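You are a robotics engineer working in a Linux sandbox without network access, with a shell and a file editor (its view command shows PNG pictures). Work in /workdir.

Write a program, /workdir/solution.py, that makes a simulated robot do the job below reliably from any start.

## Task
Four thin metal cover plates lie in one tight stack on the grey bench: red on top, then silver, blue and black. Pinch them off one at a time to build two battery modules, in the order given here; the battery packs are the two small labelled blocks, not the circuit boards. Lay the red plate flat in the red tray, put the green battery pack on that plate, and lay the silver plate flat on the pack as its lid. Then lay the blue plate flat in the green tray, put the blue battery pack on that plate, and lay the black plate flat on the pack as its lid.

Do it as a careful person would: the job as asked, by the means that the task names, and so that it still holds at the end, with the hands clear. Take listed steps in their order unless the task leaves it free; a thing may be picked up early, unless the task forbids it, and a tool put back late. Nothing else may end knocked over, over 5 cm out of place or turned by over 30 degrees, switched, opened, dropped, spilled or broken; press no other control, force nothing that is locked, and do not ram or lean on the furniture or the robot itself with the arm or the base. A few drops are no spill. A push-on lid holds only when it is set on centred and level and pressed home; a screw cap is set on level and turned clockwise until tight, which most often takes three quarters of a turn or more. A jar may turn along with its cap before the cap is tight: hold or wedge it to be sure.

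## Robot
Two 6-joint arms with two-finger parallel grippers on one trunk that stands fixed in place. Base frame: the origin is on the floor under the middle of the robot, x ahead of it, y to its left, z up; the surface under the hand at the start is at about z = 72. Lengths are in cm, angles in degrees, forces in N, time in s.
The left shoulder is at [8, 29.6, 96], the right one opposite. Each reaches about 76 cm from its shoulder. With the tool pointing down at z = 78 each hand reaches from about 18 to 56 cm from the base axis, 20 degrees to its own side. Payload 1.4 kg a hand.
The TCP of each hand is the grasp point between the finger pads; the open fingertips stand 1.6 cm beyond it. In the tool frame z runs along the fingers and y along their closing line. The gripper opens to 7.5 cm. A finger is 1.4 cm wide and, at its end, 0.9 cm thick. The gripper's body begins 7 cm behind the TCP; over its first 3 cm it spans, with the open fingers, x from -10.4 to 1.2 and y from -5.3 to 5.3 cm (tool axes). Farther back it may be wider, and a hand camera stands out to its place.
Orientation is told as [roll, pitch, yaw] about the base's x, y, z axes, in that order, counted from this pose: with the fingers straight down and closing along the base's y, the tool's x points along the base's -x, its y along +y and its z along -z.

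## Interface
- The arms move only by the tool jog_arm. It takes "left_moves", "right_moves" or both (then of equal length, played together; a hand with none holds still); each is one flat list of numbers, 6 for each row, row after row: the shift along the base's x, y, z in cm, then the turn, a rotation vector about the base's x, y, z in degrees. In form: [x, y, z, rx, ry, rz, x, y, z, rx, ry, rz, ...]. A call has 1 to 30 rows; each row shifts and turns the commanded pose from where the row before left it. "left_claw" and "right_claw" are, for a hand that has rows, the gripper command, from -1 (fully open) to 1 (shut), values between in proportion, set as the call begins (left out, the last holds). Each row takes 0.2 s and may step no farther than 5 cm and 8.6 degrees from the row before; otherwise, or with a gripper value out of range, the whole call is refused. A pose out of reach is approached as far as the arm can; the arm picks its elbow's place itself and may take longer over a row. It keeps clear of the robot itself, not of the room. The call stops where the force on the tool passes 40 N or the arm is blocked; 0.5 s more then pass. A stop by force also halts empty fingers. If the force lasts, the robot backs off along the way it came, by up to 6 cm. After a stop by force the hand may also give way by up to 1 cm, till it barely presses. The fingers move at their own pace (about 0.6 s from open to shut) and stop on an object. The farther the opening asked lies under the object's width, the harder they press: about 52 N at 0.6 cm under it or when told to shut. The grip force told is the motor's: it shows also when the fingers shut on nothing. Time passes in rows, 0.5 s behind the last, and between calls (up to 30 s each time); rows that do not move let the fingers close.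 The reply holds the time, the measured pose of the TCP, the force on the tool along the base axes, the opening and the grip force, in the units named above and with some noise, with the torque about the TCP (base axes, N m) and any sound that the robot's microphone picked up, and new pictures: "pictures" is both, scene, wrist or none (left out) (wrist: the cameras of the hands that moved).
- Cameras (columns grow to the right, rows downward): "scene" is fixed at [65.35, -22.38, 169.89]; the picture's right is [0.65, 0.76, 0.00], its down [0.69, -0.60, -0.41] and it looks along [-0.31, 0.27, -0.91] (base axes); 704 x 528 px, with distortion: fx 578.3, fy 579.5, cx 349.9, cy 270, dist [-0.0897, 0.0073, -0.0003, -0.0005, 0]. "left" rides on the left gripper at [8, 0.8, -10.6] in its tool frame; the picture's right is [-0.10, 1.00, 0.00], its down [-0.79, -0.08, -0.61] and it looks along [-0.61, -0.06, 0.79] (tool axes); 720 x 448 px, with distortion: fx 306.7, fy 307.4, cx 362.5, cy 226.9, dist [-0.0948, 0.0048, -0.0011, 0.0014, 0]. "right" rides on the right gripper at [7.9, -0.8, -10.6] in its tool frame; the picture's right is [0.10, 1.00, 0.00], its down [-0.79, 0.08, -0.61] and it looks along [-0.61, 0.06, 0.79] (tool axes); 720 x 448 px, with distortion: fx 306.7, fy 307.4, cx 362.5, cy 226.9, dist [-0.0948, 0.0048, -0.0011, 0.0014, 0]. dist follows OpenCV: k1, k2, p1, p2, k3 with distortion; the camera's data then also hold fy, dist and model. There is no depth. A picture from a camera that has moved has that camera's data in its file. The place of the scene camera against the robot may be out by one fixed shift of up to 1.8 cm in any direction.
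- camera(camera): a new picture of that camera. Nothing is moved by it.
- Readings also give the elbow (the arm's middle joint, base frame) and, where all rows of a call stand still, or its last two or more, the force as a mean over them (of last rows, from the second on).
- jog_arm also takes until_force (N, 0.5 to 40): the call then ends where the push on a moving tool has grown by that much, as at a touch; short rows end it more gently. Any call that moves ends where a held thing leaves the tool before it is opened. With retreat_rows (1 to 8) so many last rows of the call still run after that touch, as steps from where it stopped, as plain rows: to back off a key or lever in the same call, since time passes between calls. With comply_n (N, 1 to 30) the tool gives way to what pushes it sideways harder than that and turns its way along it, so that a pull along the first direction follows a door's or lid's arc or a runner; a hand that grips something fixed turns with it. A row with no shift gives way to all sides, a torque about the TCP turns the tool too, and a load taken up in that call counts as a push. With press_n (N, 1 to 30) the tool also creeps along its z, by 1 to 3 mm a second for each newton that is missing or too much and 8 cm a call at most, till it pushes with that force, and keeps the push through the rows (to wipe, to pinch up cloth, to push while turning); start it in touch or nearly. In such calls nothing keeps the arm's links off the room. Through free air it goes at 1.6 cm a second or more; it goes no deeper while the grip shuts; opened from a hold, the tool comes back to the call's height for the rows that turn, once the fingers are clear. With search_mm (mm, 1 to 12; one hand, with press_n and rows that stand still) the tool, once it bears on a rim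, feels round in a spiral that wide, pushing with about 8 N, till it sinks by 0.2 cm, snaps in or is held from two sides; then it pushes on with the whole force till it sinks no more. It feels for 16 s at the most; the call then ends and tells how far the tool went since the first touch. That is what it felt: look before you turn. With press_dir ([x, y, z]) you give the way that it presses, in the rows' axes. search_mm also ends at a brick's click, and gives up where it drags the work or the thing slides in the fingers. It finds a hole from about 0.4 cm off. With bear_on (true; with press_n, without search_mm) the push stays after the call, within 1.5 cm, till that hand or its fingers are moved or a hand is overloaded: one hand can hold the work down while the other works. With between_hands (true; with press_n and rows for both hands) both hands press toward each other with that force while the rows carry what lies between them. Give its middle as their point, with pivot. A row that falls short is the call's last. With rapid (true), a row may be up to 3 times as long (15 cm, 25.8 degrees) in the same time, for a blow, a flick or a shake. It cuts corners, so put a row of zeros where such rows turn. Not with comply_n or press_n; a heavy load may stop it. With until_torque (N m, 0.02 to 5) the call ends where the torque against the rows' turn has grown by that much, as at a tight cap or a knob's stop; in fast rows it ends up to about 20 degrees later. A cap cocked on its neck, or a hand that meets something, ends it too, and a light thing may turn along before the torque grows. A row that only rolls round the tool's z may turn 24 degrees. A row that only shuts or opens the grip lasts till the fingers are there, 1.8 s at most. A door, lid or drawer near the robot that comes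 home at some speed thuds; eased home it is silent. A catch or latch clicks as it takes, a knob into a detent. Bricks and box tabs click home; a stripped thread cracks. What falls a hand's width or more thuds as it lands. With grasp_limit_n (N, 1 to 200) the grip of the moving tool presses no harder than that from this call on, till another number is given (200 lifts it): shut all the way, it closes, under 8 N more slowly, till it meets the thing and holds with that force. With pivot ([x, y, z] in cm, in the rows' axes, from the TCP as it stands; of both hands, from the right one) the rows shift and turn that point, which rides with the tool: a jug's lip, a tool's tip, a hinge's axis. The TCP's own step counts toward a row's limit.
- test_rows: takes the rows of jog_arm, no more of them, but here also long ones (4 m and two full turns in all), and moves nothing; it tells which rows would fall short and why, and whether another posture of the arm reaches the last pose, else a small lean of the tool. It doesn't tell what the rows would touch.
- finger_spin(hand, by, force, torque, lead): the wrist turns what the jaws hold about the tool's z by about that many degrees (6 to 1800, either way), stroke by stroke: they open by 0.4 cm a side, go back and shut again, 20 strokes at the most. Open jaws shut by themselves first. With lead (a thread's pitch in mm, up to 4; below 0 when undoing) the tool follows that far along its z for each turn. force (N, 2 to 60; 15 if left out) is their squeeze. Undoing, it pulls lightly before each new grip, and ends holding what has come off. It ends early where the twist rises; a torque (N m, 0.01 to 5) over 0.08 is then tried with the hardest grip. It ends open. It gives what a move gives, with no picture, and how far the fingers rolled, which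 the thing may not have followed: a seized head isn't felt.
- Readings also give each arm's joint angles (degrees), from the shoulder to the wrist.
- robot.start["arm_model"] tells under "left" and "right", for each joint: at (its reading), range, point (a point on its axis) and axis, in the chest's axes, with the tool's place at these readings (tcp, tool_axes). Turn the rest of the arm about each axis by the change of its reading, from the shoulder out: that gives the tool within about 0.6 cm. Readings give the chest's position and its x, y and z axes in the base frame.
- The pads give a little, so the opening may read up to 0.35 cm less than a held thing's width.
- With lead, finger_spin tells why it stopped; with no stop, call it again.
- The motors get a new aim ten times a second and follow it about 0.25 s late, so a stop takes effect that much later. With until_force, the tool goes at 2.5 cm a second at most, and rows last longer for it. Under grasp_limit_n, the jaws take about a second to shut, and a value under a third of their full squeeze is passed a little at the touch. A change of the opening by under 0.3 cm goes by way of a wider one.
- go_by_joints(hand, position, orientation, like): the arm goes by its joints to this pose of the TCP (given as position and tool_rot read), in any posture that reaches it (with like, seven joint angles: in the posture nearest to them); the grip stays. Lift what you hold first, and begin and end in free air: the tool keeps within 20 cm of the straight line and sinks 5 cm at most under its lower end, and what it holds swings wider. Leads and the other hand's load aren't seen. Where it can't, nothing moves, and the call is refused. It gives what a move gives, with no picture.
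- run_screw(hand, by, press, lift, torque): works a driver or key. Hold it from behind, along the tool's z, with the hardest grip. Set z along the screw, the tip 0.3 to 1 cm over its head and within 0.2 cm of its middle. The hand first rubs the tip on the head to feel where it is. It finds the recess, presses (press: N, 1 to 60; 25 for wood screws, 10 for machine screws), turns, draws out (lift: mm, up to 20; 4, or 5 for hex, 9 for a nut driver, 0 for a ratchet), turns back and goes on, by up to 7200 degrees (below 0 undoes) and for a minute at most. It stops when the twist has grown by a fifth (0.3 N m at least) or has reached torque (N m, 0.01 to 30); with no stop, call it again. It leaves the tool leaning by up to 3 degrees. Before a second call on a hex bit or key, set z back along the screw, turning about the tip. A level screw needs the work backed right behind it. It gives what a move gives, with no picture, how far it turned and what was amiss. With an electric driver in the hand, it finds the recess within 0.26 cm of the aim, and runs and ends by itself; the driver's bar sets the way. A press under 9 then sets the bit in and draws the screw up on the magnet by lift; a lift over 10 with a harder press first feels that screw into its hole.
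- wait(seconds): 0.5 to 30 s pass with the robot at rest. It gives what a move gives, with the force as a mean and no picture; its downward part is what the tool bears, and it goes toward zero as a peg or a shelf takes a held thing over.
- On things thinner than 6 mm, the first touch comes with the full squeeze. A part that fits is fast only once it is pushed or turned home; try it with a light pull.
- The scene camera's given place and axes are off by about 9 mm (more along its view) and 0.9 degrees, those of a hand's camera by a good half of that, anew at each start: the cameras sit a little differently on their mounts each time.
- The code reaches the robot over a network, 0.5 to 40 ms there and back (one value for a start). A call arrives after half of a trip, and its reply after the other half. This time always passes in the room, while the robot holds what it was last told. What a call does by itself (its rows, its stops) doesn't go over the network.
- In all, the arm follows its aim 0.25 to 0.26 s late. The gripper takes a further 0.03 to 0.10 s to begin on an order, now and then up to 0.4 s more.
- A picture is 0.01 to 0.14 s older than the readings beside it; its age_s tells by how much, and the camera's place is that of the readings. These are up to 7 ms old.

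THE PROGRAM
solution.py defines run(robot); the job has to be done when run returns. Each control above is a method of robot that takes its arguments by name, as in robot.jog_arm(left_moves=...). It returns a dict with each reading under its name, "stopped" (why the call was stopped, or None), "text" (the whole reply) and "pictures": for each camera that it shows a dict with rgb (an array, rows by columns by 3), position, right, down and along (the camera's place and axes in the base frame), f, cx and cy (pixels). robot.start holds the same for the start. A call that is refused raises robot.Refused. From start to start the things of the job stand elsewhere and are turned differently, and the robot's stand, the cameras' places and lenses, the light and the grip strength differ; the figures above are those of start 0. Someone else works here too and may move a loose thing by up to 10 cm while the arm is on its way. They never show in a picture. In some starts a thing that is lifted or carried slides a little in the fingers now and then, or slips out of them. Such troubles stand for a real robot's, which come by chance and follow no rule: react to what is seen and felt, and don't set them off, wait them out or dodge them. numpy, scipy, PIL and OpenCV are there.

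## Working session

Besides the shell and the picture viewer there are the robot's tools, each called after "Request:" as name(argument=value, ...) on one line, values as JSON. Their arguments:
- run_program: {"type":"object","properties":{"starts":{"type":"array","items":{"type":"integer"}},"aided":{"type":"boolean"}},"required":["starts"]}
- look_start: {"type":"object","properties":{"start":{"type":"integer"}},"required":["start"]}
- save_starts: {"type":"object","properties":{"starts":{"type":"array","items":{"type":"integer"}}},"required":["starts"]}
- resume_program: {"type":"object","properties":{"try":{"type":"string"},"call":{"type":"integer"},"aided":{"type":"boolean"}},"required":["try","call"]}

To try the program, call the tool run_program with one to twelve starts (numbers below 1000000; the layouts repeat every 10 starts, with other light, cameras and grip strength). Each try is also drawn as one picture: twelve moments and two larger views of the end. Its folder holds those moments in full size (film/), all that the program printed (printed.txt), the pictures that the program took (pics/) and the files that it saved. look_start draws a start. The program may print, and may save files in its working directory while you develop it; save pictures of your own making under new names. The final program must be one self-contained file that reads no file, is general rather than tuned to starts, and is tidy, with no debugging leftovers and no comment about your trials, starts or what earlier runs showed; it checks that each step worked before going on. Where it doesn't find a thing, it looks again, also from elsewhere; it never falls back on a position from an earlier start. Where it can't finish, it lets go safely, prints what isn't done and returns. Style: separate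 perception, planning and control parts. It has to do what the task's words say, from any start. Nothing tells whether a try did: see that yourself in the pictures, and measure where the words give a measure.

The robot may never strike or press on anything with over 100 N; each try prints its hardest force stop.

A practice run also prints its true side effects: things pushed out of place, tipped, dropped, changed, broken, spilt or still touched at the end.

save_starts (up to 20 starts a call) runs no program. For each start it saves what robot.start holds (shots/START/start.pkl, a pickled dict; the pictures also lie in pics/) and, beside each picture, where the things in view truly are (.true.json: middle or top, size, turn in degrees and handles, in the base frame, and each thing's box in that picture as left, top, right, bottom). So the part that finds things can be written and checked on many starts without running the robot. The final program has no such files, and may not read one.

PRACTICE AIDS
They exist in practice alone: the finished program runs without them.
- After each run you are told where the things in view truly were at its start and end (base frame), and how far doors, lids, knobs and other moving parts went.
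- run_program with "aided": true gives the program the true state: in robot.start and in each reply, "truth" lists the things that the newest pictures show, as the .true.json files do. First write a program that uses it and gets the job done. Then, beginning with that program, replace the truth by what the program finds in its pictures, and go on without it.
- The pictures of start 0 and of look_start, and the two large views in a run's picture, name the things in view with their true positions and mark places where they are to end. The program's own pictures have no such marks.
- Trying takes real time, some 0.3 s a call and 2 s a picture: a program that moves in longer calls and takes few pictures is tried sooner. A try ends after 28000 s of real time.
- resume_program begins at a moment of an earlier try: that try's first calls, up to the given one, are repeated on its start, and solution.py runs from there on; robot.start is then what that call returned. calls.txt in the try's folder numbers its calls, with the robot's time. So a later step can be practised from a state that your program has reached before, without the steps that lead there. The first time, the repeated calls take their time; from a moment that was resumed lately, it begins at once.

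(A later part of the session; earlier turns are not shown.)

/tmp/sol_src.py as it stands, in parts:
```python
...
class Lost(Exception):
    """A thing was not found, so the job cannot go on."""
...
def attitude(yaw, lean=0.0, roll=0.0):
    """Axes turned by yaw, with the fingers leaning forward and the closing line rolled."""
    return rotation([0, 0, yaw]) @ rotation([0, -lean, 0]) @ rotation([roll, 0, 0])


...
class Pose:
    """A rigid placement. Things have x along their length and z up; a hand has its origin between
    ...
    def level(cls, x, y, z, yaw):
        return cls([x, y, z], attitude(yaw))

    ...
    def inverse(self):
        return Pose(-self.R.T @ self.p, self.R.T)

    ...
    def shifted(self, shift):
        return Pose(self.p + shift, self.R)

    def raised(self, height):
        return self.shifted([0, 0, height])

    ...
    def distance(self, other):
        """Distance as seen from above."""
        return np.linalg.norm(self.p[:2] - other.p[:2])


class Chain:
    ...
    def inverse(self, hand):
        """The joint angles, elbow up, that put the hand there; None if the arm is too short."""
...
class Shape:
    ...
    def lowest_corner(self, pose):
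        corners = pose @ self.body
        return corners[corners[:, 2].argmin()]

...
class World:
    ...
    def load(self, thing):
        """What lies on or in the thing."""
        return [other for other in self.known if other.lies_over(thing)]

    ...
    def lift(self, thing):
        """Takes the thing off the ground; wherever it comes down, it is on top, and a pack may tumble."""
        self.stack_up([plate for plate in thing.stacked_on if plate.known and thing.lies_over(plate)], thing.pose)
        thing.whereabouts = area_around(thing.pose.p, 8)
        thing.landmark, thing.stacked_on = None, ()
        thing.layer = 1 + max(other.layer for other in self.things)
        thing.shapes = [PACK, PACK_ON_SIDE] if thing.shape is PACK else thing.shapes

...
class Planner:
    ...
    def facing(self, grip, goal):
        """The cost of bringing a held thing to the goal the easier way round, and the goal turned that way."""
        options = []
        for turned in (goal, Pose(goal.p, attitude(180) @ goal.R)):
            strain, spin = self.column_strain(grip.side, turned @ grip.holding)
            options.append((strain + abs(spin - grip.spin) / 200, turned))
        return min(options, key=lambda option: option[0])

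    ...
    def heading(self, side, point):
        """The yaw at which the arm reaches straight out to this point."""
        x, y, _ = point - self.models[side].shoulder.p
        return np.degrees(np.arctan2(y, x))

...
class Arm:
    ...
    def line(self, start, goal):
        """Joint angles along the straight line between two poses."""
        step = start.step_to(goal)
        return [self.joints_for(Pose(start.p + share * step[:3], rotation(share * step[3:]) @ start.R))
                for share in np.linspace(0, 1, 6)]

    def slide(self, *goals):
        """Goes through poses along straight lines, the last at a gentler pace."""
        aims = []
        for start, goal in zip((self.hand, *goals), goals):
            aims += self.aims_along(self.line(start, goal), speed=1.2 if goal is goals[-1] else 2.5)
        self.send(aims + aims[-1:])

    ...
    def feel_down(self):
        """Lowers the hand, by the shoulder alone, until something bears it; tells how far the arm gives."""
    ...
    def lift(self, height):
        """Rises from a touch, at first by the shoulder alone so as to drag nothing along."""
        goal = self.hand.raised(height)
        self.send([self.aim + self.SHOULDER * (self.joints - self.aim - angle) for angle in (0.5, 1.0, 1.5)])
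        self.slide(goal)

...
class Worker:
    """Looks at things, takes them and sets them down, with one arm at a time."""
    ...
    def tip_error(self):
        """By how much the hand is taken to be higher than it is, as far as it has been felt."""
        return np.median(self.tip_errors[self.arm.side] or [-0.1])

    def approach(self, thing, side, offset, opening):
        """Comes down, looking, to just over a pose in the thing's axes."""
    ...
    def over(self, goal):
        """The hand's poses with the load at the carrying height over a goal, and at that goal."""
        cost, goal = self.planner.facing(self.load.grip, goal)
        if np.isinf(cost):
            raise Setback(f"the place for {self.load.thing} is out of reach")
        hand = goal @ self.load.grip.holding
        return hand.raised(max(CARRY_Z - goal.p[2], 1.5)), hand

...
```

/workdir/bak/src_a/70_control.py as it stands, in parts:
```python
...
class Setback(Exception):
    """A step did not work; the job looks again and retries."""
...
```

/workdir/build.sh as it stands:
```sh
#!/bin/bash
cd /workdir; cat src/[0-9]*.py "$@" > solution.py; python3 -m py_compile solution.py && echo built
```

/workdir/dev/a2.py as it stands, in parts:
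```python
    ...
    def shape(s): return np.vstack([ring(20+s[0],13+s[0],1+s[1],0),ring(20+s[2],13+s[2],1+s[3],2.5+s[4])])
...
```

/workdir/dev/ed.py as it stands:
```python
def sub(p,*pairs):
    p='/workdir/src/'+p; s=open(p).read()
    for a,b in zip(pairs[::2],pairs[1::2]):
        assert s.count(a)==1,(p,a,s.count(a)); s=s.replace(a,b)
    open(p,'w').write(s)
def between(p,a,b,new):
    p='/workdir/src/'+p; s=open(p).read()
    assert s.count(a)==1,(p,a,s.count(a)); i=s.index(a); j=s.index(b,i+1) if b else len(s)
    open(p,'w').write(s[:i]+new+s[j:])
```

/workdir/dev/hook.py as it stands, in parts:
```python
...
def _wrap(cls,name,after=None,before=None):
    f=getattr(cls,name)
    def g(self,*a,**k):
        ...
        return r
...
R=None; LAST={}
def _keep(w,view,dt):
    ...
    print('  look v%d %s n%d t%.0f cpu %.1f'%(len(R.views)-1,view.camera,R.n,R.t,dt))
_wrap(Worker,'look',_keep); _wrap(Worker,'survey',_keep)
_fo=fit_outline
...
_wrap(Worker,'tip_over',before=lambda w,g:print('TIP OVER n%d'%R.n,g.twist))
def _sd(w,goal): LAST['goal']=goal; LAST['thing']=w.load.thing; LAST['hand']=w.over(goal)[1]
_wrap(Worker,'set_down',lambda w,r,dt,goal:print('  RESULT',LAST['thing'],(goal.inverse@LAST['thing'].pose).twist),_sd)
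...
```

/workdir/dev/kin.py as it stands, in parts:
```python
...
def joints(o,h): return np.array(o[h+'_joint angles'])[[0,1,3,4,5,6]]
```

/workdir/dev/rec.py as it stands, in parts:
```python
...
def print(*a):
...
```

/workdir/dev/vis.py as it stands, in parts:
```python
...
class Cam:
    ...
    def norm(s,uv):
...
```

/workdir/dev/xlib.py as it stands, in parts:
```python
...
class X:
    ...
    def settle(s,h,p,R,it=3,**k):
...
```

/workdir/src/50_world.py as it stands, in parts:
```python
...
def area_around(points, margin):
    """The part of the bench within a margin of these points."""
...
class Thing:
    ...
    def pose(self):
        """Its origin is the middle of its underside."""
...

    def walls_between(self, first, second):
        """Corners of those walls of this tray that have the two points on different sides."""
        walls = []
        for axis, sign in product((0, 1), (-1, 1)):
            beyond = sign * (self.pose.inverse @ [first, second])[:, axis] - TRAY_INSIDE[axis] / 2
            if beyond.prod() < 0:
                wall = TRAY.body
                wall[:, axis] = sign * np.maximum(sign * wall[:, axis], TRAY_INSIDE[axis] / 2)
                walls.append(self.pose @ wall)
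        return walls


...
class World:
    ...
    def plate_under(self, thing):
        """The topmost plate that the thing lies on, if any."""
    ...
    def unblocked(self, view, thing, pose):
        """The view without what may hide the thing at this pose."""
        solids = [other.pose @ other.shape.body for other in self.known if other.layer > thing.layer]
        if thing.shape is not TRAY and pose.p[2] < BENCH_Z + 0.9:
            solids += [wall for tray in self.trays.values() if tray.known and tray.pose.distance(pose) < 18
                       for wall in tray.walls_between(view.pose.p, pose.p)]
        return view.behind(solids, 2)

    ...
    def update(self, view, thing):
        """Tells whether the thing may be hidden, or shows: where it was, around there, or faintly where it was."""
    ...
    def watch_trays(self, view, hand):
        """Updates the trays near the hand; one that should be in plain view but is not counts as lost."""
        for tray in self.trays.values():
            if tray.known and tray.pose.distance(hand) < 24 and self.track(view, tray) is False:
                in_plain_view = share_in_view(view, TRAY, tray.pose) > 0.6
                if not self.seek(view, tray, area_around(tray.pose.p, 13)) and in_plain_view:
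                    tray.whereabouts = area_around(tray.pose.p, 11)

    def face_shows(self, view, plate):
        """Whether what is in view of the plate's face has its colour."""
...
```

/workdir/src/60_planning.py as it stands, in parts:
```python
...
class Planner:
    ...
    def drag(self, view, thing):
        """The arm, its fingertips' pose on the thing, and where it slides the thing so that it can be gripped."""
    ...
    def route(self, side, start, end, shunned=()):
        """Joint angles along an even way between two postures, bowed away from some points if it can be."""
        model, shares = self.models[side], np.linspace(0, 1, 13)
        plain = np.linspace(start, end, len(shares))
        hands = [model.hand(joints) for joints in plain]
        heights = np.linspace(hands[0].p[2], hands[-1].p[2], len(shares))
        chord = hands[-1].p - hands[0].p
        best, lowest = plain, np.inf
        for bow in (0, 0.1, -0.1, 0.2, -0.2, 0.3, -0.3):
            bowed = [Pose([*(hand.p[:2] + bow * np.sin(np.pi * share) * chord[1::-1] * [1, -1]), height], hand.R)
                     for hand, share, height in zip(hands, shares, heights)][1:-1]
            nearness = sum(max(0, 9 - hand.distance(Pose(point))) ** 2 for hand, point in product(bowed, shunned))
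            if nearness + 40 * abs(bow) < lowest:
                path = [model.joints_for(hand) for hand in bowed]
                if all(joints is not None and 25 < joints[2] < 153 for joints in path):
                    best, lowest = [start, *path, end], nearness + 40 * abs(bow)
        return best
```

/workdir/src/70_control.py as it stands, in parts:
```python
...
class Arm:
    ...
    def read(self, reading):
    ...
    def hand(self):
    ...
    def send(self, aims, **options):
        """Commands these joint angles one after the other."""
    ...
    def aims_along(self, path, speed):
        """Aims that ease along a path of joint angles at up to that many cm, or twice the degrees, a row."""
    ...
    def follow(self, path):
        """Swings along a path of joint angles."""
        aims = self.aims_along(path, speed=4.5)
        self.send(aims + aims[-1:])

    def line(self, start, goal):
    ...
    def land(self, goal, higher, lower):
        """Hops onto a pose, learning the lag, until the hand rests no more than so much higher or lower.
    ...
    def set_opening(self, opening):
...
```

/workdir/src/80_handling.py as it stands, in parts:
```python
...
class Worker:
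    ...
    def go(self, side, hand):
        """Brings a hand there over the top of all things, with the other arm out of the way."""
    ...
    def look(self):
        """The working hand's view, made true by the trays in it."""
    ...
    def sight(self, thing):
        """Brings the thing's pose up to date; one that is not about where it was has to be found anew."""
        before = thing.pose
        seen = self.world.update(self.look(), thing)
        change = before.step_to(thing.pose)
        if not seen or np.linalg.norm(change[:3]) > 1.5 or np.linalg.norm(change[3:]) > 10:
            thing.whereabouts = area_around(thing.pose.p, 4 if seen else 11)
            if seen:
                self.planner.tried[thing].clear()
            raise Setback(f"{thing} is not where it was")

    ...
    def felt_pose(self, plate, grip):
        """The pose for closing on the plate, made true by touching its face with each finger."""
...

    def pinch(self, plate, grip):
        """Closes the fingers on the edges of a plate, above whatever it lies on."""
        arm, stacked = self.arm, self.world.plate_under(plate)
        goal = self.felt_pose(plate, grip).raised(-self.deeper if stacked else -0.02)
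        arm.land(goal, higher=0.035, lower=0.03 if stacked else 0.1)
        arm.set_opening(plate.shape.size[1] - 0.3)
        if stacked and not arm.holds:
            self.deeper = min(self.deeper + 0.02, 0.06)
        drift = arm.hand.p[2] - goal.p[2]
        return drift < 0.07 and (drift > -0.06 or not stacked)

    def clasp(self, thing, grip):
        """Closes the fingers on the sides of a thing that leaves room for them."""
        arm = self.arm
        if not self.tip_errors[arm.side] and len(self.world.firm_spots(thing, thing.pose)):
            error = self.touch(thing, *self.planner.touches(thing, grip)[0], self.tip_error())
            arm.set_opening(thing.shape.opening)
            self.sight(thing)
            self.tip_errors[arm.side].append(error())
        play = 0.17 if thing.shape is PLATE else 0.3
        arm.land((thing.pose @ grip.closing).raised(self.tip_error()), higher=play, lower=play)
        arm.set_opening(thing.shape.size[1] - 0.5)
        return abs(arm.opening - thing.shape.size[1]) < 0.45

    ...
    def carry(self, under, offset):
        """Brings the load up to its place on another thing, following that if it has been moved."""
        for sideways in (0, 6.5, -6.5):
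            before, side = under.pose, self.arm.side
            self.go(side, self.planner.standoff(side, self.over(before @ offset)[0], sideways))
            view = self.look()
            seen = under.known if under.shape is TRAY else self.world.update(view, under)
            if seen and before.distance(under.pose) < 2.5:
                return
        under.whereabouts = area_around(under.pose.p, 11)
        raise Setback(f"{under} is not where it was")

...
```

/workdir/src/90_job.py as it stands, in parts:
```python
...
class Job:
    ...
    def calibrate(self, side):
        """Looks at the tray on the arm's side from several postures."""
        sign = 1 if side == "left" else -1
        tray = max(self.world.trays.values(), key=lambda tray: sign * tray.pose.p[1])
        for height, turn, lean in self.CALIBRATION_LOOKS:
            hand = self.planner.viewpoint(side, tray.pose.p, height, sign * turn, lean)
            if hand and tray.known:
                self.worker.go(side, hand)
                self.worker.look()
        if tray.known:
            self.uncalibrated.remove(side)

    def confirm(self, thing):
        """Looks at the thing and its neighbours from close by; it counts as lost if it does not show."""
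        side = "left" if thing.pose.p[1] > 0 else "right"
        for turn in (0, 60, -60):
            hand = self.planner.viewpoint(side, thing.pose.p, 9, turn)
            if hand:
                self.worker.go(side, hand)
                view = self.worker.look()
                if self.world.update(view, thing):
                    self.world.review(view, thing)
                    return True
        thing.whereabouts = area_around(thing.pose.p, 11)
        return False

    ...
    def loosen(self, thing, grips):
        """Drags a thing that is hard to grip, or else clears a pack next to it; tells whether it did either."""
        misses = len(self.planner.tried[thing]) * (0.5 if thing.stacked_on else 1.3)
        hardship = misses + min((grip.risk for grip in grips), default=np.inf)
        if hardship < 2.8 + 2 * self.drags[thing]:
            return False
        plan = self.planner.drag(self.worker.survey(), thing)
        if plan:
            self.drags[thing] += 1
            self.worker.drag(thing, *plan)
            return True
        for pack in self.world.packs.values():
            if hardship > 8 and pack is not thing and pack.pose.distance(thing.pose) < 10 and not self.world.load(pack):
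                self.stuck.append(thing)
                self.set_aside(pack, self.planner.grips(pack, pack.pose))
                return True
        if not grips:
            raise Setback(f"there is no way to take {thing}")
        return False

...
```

View /workdir/pics/a.png

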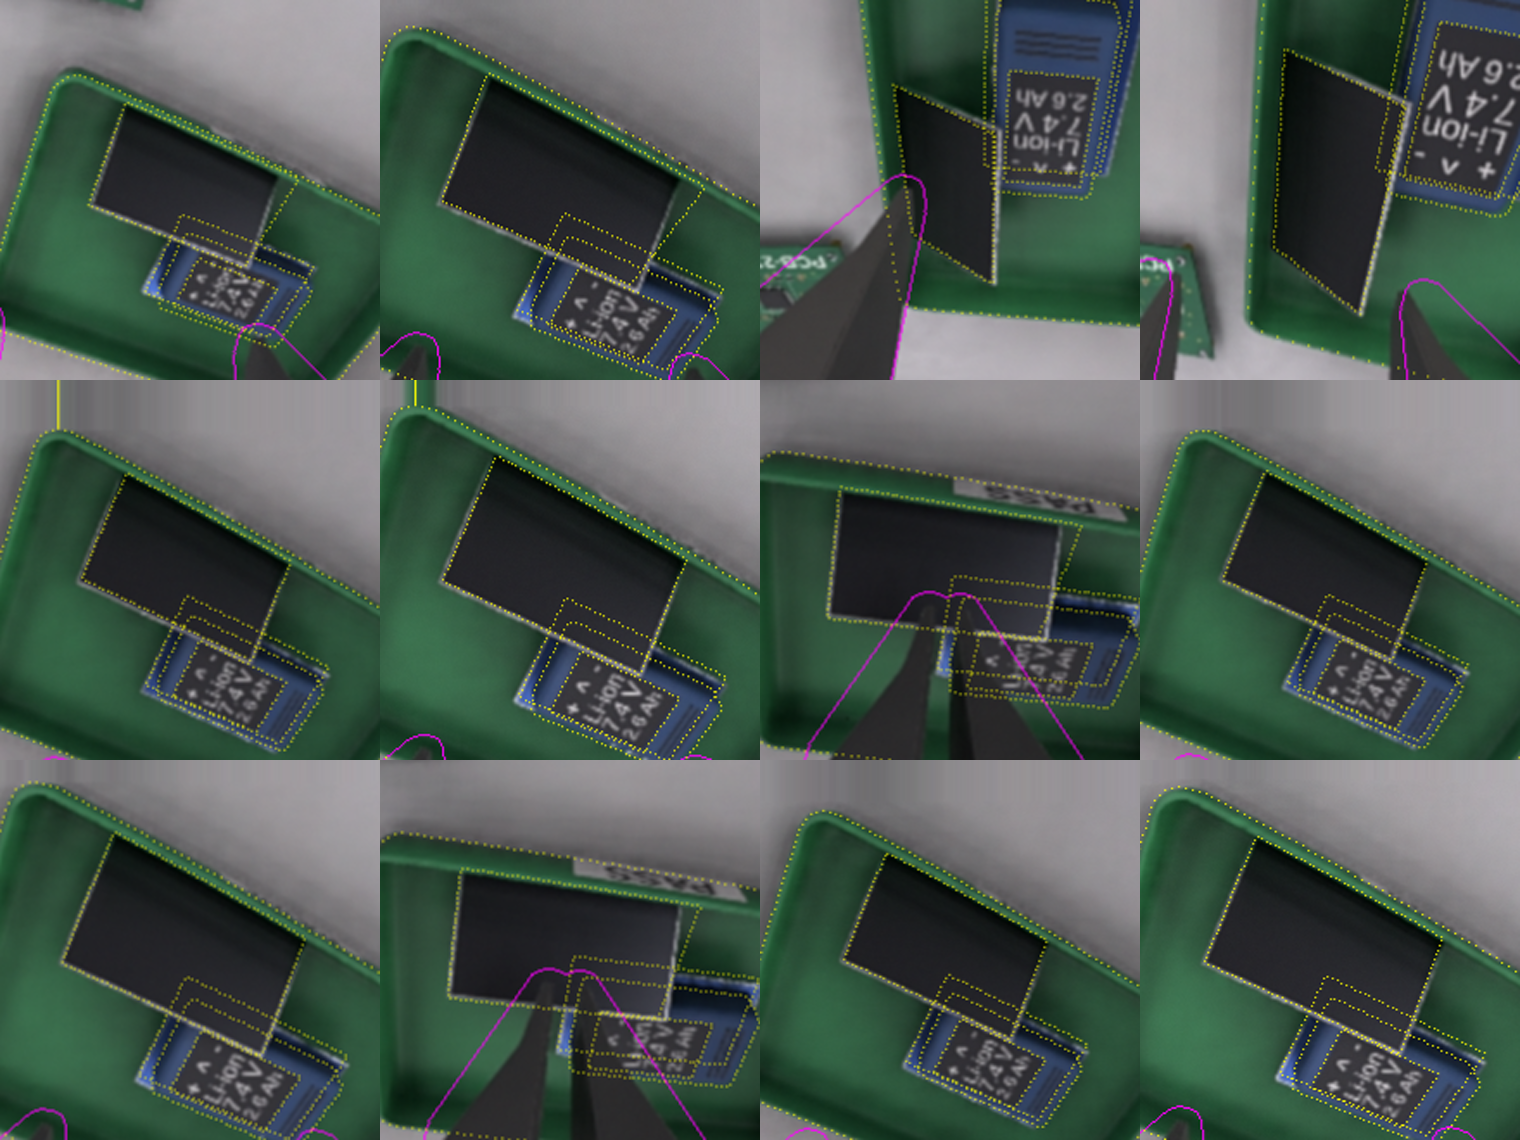

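```bash
cd /workdir; cp -r src bak/src_g; cat > /tmp/e.py <<'E'
exec(open('/workdir/dev/ed.py').read())
sub('50_world.py',
'''    def walls_between(self, first, second):
        """Corners of those walls of this tray that have the two points on different sides."""
        walls = []
        for axis, sign in product((0, 1), (-1, 1)):
            beyond = sign * (self.pose.inverse @ [first, second])[:, axis] - TRAY_INSIDE[axis] / 2
            if beyond.prod() < 0:
''','''    def walls_between(self, eye, points):
        """Corners of those walls of this tray that stand between the eye and all of the points."""
        walls = []
        for axis, sign in product((0, 1), (-1, 1)):
            beyond = sign * (self.pose.inverse @ [eye, *points])[:, axis] - TRAY_INSIDE[axis] / 2
            if (beyond[0] * beyond[1:] < 0).all():
''',
'''        if thing.shape is not TRAY and pose.p[2] < BENCH_Z + 0.9:
            solids += [wall for tray in self.trays.values() if tray.known and tray.pose.distance(pose) < 18
                       for wall in tray.walls_between(view.pose.p, pose.p)]
''','''        if thing.shape is not TRAY and thing.shape.lowest_corner(pose)[2] < BENCH_Z + 0.9:
            uphill = pose.p - 9 * pose.R[:, 2]
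            solids += [wall for tray in self.trays.values() if tray.known and tray.pose.distance(pose) < 18
                       for wall in tray.walls_between(view.pose.p, [pose.p, uphill])]
''',
'''        """Updates the trays near the hand; one that should be in plain view but is not counts as lost."""
''','''        """Updates the trays near the hand; one that should be in plain view but is not has to be found anew."""
''',
'''                    tray.whereabouts = area_around(tray.pose.p, 11)
''','''                    tray.whereabouts = area_around(tray.pose.p, 11)
                    raise Setback(f"{tray} is not where it was")
''')
sub('60_planning.py',
'''        best, lowest = plain, np.inf
        for bow in''','''        best, lowest, least_bend = plain, np.inf, min(42, start[2], end[2]) - 2
        for bow in''',
'''joints is not None and 25 < joints[2] < 153''','''joints is not None and least_bend < joints[2] < 153''')
sub('70_control.py',
'''        """Swings along a path of joint angles."""
        aims = self.aims_along(path, speed=4.5)
        self.send(aims + aims[-1:])
''','''        """Swings along a path of joint angles; the straighter the elbow gets, the longer it takes to settle."""
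        aims = self.aims_along(path, speed=4.5)
        self.send(aims + aims[-1:] * int(np.interp(min(joints[2] for joints in path), (30, 55), (12, 1))))
''')
sub('80_handling.py',
'''            if seen:
                self.planner.tried[thing].clear()
''','''            if before.distance(thing.pose) > 1.5:
                self.planner.tried[thing].clear()
''')
between('80_handling.py','    def pinch(self','    def clasp(self','''    def pinch(self, plate, grip):
        """Closes the fingers on the edges of a plate, above whatever it lies on. If the hand drifts up
        or down as they close, it starts over and allows for that."""
        arm, stacked, allowance = self.arm, self.world.plate_under(plate), 0.0
        goal = self.felt_pose(plate, grip).raised(-self.deeper if stacked else -0.02)
        for tolerance in (0.06, 0.06, 0.08, 0.12):
            arm.land(goal.raised(allowance), higher=0.035, lower=0.03 if stacked else 0.1)
            arm.set_opening(plate.shape.size[1] - 0.3)
            drift = arm.hand.p[2] - goal.p[2]
            if not arm.holds:
                self.deeper = min(self.deeper + 0.02 * bool(stacked), 0.06)
                break
            if drift < tolerance + 0.01 and (drift > -tolerance or not stacked):
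                return True
            allowance = np.clip(allowance - 0.6 * drift, -0.05, 0.05)
            arm.set_opening(plate.shape.opening)
        return False

''')
sub('80_handling.py',
'''            view = self.look()
            seen = under.known if under.shape is TRAY else self.world.update(view, under)
            if seen and before.distance(under.pose) < 2.5:
''','''            view = self.look()
            if (under.shape is TRAY or self.world.update(view, under)) and before.distance(under.pose) < 2.5:
''')
sub('90_job.py',
'''            if hand and tray.known:
                self.worker.go(side, hand)
                self.worker.look()
        if tray.known:
            self.uncalibrated.remove(side)
''','''            if hand:
                self.worker.go(side, hand)
                self.worker.look()
        self.uncalibrated.remove(side)
''',
'''            self.worker.drag(thing, *plan)
''','''            self.worker.drag(thing, *plan)
            if thing.stacked_on and self.confirm(thing.stacked_on[-1]):
                thing.stacked_on = ()
''')
E
python3 /tmp/e.py; python3 dev/q1.py | grep -v tray | tail -32
```

```text
466
   track the blue pack True vis 0.73 sup 0.73 sur 1 [ 45.25 -12.33  72.6 ] yaw -3 tilt 0
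  pack True [ 45.25 -12.33  72.6 ]
   track the black plate True vis 0.60 sup 1.00 sur 2 [ 49.37 -16.18  73.78] yaw 177 tilt 34
468
   track the blue pack True vis 0.64 sup 0.87 sur 1 [ 45.25 -12.32  72.59] yaw -3 tilt 0
  pack True [ 45.25 -12.32  72.59]
   track the black plate True vis 0.59 sup 1.00 sur 2 [ 49.39 -16.18  73.76] yaw 177 tilt 33
474
   track the blue pack True vis 0.32 sup 0.98 sur 0 [ 45.24 -12.32  72.59] yaw -3 tilt 0
  pack True [ 45.24 -12.32  72.59]
   track the black plate True vis 0.39 sup 1.00 sur 2 [ 49.39 -16.17  73.75] yaw 177 tilt 33
477
   track the blue pack True vis 0.70 sup 0.79 sur 0 [ 45.24 -12.31  72.59] yaw -3 tilt 0
  pack True [ 45.24 -12.31  72.59]
   track the black plate True vis 0.59 sup 1.00 sur 1 [ 49.39 -16.17  73.74] yaw 177 tilt 33
479
   track the blue pack True vis 0.64 sup 0.87 sur 1 [ 45.24 -12.31  72.59] yaw -3 tilt 0
  pack True [ 45.24 -12.31  72.59]
   track the black plate True vis 0.60 sup 1.00 sur 1 [ 49.39 -16.17  73.74] yaw 177 tilt 33
485
   track the blue pack True vis 0.32 sup 0.98 sur 0 [ 45.24 -12.31  72.59] yaw -3 tilt 0
  pack True [ 45.24 -12.31  72.59]
   track the black plate True vis 0.39 sup 1.00 sur 2 [ 49.39 -16.16  73.74] yaw 177 tilt 33
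488
   track the blue pack True vis 0.69 sup 0.82 sur 0 [ 45.24 -12.31  72.59] yaw -3 tilt 0
  pack True [ 45.24 -12.31  72.59]
   track the black plate True vis 0.60 sup 1.00 sur 1 [ 49.39 -16.17  73.73] yaw 177 tilt 33
490
   track the blue pack True vis 0.64 sup 0.86 sur 0 [ 45.23 -12.31  72.59] yaw -3 tilt 0
  pack True [ 45.23 -12.31  72.59]
   track the black plate True vis 0.60 sup 1.00 sur 1 [ 49.39 -16.16  73.73] yaw 177 tilt 33
```

```bash
cd /workdir; python3 - <<'E'
s=open('dev/hook.py').read()
s=s.replace("_wrap(Worker,'look',_keep); _wrap(Worker,'survey',_keep)","""_wrap(World,'watch_trays',before=lambda w,v,h:LAST.__setitem__('view',v))
_look=Worker.look
def _look2(w):
    t=_time.process_time()
    try: return _look(w)
    finally: _keep(w,LAST['view'],_time.process_time()-t)
Worker.look=_look2
_wrap(Worker,'survey',_keep)""")
s=s.replace("def _sd(w,goal)","_wrap(Arm,'set_opening',lambda a,r,dt,o:abs(o-4.7)<.01 and 'face' in LAST and print('    shut',(LAST['face'].inverse@a.hand).p,a.opening,a.squeeze))\ndef _sd(w,goal)")
open('dev/hook.py','w').write(s)
E
cat > dev/fric.py <<'E'


# ---- dev: friction experiment ----
_wo=Job.work_on
def _tru(name):
    t=[t for t in R.truth if name in t['name'] and 'yaw' in t]; return t
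def _state(w,P,T):
    w.look()
    p=min(_tru('plate'),key=lambda t:np.linalg.norm(t['centre']-P.pose.p)); t=min(_tru('tray'),key=lambda t:np.linalg.norm(t['centre']-T.pose.p))
    return np.r_[p['centre'][:2],p['yaw']],np.r_[t['centre'][:2],t['yaw']]
def _wo2(j,thing,under):
    if thing.shape is PLATE: return _wo(j,thing,under)
    w=j.worker; P=under; T=j.world.trays['red']; print('EXPERIMENT n%d'%R.n)
    for k,push in enumerate((0.9,0.9,0.4,0.4,0.0,0.0,-0.3,-0.3)):
        side=w.arm.side; sg=(-1)**k
        off=P.pose.inverse@Pose(P.pose@[0,0,.2],attitude(j.planner.heading(side,P.pose.p)))
        try:
            w.approach(P,side,off,0.6)
            arm=w.arm; a=_state(w,P,T); arm.slide((P.pose@off).raised(w.tip_error()+0.2)); f0=np.array(arm.reading[side+'_contact_force']); give=arm.feel_down()
            shift=T.pose.R@[0,2.0*sg,0]; h0=arm.hand
            goal=arm.hand.shifted(shift*1.25); aims=arm.aims_along(arm.line(arm.hand,goal),speed=0.6)
            arm.send([aim+push*arm.SHOULDER for aim in aims+aims[-1:]])
            f=np.array(arm.reading[side+'_contact_force'])-f0; moved=arm.hand.p-h0.p
            arm.lift(5); b=_state(w,P,T)
            print('PUSH',push,'give %.2f'%give,'hand',moved,'force',f,'plate',b[0]-a[0],'tray',b[1]-a[1])
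            j.confirm(P)
        except Setback as e:
            print(e); j.confirm(P)
    raise Lost('done')
Job.work_on=_wo2
E
./build.sh dev/rec.py dev/hook.py dev/fric.py
```

```text
built
```

Request:
run_program(starts=[200,203], aided=true)

```text
start 200: the program ran to its end; ended at 326 s after 171 calls; force stops 0; side effects: none; picture: runs/035_start200/film.png
truly, at the start (base frame, cm): aluminium plate middle [44.0, -27.0, 72.7], turned -90.0 degrees; red rework tray middle [46.4, 4.5, 73.2], turned 173.0 degrees; battery pack middle [43.0, 22.5, 73.1], turned -158.0 degrees; aluminium plate middle [44.0, -27.0, 72.5], turned -90.0 degrees; aluminium plate middle [44.0, -27.0, 72.3], turned -90.0 degrees; green pass tray middle [42.0, -13.0, 73.2], turned 0.0 degrees; battery pack middle [56.1, 25.4, 73.1], turned -132.0 degrees; aluminium plate middle [44.0, -27.0, 72.1], turned -90.0 degrees; circuit board middle [58.0, -27.0, 72.9], turned -86.0 degrees
truly, at the end (base frame, cm): aluminium plate middle [44.5, 8.1, 72.5], turned -68.0 degrees; red rework tray middle [46.3, 6.3, 73.2], turned 173.0 degrees; battery pack middle [43.0, 22.5, 73.1], turned -158.0 degrees; aluminium plate middle [44.0, -27.0, 72.5], turned -90.0 degrees; aluminium plate middle [44.0, -27.0, 72.3], turned -90.0 degrees; green pass tray middle [42.0, -13.0, 73.2], turned 0.0 degrees; battery pack middle [56.1, 25.4, 73.1], turned -132.0 degrees; aluminium plate middle [44.0, -27.0, 72.1], turned -90.0 degrees; flash button middle [59.2, -49.0, 77.2], slid to -0.0 (shut 0.0, open 0.4); test button middle [59.2, -44.0, 77.2], slid to -0.0 (shut 0.0, open 0.4); engrave button middle [65.0, 45.0, 78.7], slid to -0.0 (shut 0.0, open 0.4);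 main switch middle [65.0, 55.0, 79.1], turned to 0.0 degrees (shut 0.0, open 90.0); inspect button middle [65.0, 37.0, 78.7], slid to -0.0 (shut 0.0, open 0.4); circuit board middle [58.0, -27.0, 72.9], turned -86.0 degrees; tester lid clamp middle [67.1, -61.8, 81.7], turned to 90.0 degrees (shut 0.0, open 90.0); hex key middle [65.5, -31.0, 72.2], turned -85.0 degrees
truly, parts that move: engrave button slides from 0 (shut) to 4 (open) mm: -0 at the start, -0 to -0 on the way, -0 at the end; main switch turns from 0 (shut) to 90 (open) degrees: 0 at the start, 0 to 0 on the way, 0 at the end; inspect button slides from 0 (shut) to 4 (open) mm: -0 at the start, -0 to -0 on the way, -0 at the end; flash button slides from 0 (shut) to 4 (open) mm: -0 at the start, -0 to -0 on the way, -0 at the end; test button slides from 0 (shut) to 4 (open) mm: -0 at the start, -0 to -0 on the way, -0 at the end; tester lid clamp turns from 0 (shut) to 90 (open) degrees: 90 at the start, 90 to 90 on the way, 90 at the end; kitchen scale tare button slides from 0 (shut) to 2 (open) mm: -0 at the start, -0 to -0 on the way, -0 at the end; reset button slides from 0 (shut) to 4 (open) mm: -0 at the start, -0 to -0 on the way, -0 at the end
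EXPERIMENT n62
a pose is out of the right arm's reach
PUSH 0.9 give 0.05 hand [0.26 1.98 0.1 ] force [ 6.3 -4.7 -0.5] plate [0.  1.7 0. ] tray [0.  0.1 0. ]
PUSH 0.4 give 0.05 hand [-0.37 -2.28  0.13] force [-3.7  4.4  1.1] plate [-0.1 -0.7  0. ] tray [0. 0. 0.]
PUSH 0.4 give 0.03 hand [0.36 2.09 0.07] force [ 3.7 -3.5 -0.4] plate [ 0.1  1.4 -1. ] tray [0.  0.7 0. ]
PUSH 0.0 give 0.06 hand [-0.27 -2.65  0.19] force [-3.   1.8 -0.2] plate [0. 0. 0.] tray [0. 0. 0.]
PUSH 0.0 give 0.05 hand [0.39 2.17 0.14] force [ 4.7 -4.5 -1.4] plate [-0.1  0.8  0. ] tray [0.  0.8 0. ]
PUSH -0.3 give 0.06 hand [-0.18 -2.51  0.38] force [-5.2  4.6 -0.7] plate [0. 0. 0.] tray [0. 0. 0.]
PUSH -0.3 give 0.05 hand [0.32 2.39 0.19] force [ 6.2 -2.9 -2.6] plate [0.1 0.4 0. ] tray [0.1 0.3 0. ]
The job cannot go on: done.
Not done: the red plate on the red tray.
Not done: the green pack on the red plate.
Not done: the silver plate on the green pack.
Not done: the blue plate on the green tray.
Not done: the blue pack on the blue plate.
Not done: the black plate on the blue pack.
end n171 t326 cpu 62

start 203: the program ran to its end; ended at 293 s after 175 calls; force stops 0; side effects: none; picture: runs/035_start203/film.png
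truly, at the start (base frame, cm): aluminium plate middle [44.0, -22.0, 72.7], turned -90.0 degrees; red rework tray middle [32.7, 10.6, 73.2], turned 174.0 degrees; battery pack middle [29.0, 31.6, 73.1], turned 121.0 degrees; aluminium plate middle [44.0, -22.0, 72.5], turned -90.0 degrees; aluminium plate middle [44.0, -22.0, 72.3], turned -90.0 degrees; green pass tray middle [41.4, -6.1, 73.2], turned -178.0 degrees; battery pack middle [57.9, 16.7, 73.1], turned -116.0 degrees; aluminium plate middle [44.0, -22.0, 72.1], turned -90.0 degrees; flash button middle [59.2, -44.0, 77.2], slid to -0.0 (shut 0.0, open 0.4); test button middle [59.2, -39.0, 77.2], slid to -0.0 (shut 0.0, open 0.4); inspect button middle [65.0, 42.0, 78.7], slid to -0.0 (shut 0.0, open 0.4); circuit board middle [58.0, -22.0, 72.9], turned -86.0 degrees; tester lid clamp middle [67.1, -56.8, 81.7], turned to 90.0 degrees (shut 0.0, open 90.0)
truly, at the end (base frame, cm): aluminium plate middle [30.8, 10.8, 72.5], turned -5.0 degrees; red rework tray middle [32.6, 10.4, 73.2], turned 175.0 degrees; battery pack middle [29.0, 31.6, 73.1], turned 121.0 degrees; aluminium plate middle [44.0, -22.0, 72.5], turned -90.0 degrees; aluminium plate middle [44.0, -22.0, 72.3], turned -90.0 degrees; green pass tray middle [41.4, -6.1, 73.2], turned -178.0 degrees; battery pack middle [57.9, 16.7, 73.1], turned -116.0 degrees; aluminium plate middle [44.0, -22.0, 72.1], turned -90.0 degrees; flash button middle [59.2, -44.0, 77.2], slid to -0.0 (shut 0.0, open 0.4); test button middle [59.2, -39.0, 77.2], slid to -0.0 (shut 0.0, open 0.4); engrave button middle [65.0, 50.0, 78.7], slid to -0.0 (shut 0.0, open 0.4); inspect button middle [65.0, 42.0, 78.7], slid to -0.0 (shut 0.0, open 0.4); main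 switch middle [65.0, 60.0, 79.1], turned to 0.0 degrees (shut 0.0, open 90.0); circuit board middle [58.0, -22.0, 72.9], turned -86.0 degrees; reset button middle [73.0, 39.5, 78.7], slid to -0.0 (shut 0.0, open 0.4); tester lid middle [72.8, -47.0, 80.0], turned to -0.0 degrees (shut 0.0, open 100.0)
truly, parts that move: flash button slides from 0 (shut) to 4 (open) mm: -0 at the start, -0 to -0 on the way, -0 at the end; test button slides from 0 (shut) to 4 (open) mm: -0 at the start, -0 to -0 on the way, -0 at the end; inspect button slides from 0 (shut) to 4 (open) mm: -0 at the start, -0 to -0 on the way, -0 at the end; tester lid clamp turns from 0 (shut) to 90 (open) degrees: 90 at the start, 90 to 90 on the way, 90 at the end; engrave button slides from 0 (shut) to 4 (open) mm: -0 at the start, -0 to -0 on the way, -0 at the end; main switch turns from 0 (shut) to 90 (open) degrees: 0 at the start, 0 to 0 on the way, 0 at the end; tester lid turns from 0 (shut) to 100 (open) degrees: -0 at the start, -0 to -0 on the way, -0 at the end; reset button slides from 0 (shut) to 4 (open) mm: -0 at the start, -0 to -0 on the way, -0 at the end
EXPERIMENT n64
PUSH 0.9 give 0.06 hand [-0.1  -2.03  0.02] force [5.2 9.2 0.4] plate [-0.3 -1.7  0. ] tray [0. 0. 0.]
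PUSH 0.9 give 0.05 hand [0.25 1.97 0.06] force [ 1.9 -2.8  1.7] plate [0.1 2.  0. ] tray [0. 0. 0.]
PUSH 0.4 give 0.04 hand [-0.29 -2.07  0.1 ] force [-1.3  2.8  1.3] plate [-0.2 -1.8  0. ] tray [0. 0. 0.]
PUSH 0.4 give 0.06 hand [0.26 2.11 0.08] force [ 2.2 -3.5 -1. ] plate [0.1 1.9 0. ] tray [0. 0. 0.]
PUSH 0.0 give 0.04 hand [-0.17 -2.28  0.09] force [-0.8  0.4 -0.1] plate [-0.2 -1.3  0. ] tray [0. 0. 0.]
PUSH 0.0 give 0.05 hand [0.47 2.23 0.1 ] force [ 2.1 -2.9 -1.9] plate [0.3 1.6 0. ] tray [0. 0. 0.]
PUSH -0.3 give 0.06 hand [-0.02 -2.5   0.1 ] force [-1.4  1.8  0.5] plate [ 0.  -0.5  0. ] tray [-0.1  0.   0. ]
the red plate is not where it was
The job cannot go on: done.
Not done: the red plate on the red tray.
Not done: the green pack on the red plate.
Not done: the silver plate on the green pack.
Not done: the blue plate on the green tray.
Not done: the blue pack on the blue plate.
Not done: the black plate on the blue pack.
end n175 t293 cpu 62
```

```bash
cd /workdir; cat > dev/near.py <<'E'


# ---- dev: forced drops next to the goal ----
_NEAR=dict(rng=None,count=Counter())
_carry=Worker.carry
def _carry2(w,under,offset):
    if _NEAR['rng'] is None: _NEAR['rng']=np.random.default_rng(int(R.start['pictures']['scene']['rgb'].sum()))
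    rng=_NEAR['rng']; th=w.load.thing; arm=w.arm
    p={'pack':0.85,'tray':0.3,'plate':0.3}[under.shape.name]
    _NEAR['count'][th]+=1
    if _NEAR['count'][th]==1 and rng.random()<p:
        _carry(w,under,offset)
        for _ in range(60):
            loc=Pose.level(rng.uniform(-5,5),rng.choice([-1,1])*rng.uniform(2.2,5),0,rng.normal(0,20))
            g=under.pose@offset@loc
            if g.p[0]>27 and w.planner.facing(w.load.grip,g)[0]<2.5: break
        w.go(arm.side,w.over(g)[0])
        arm.send([arm.aim],**{arm.side+'_claw':1-2*(th.shape.size[1]+2.0)/7.5})
        raise Setback('FORCED DROP of %s at n%d %s'%(th,R.n,loc.twist))
    return _carry(w,under,offset)
Worker.carry=_carry2
E
./build.sh dev/rec.py dev/hook.py dev/near.py
```

```text
built
```

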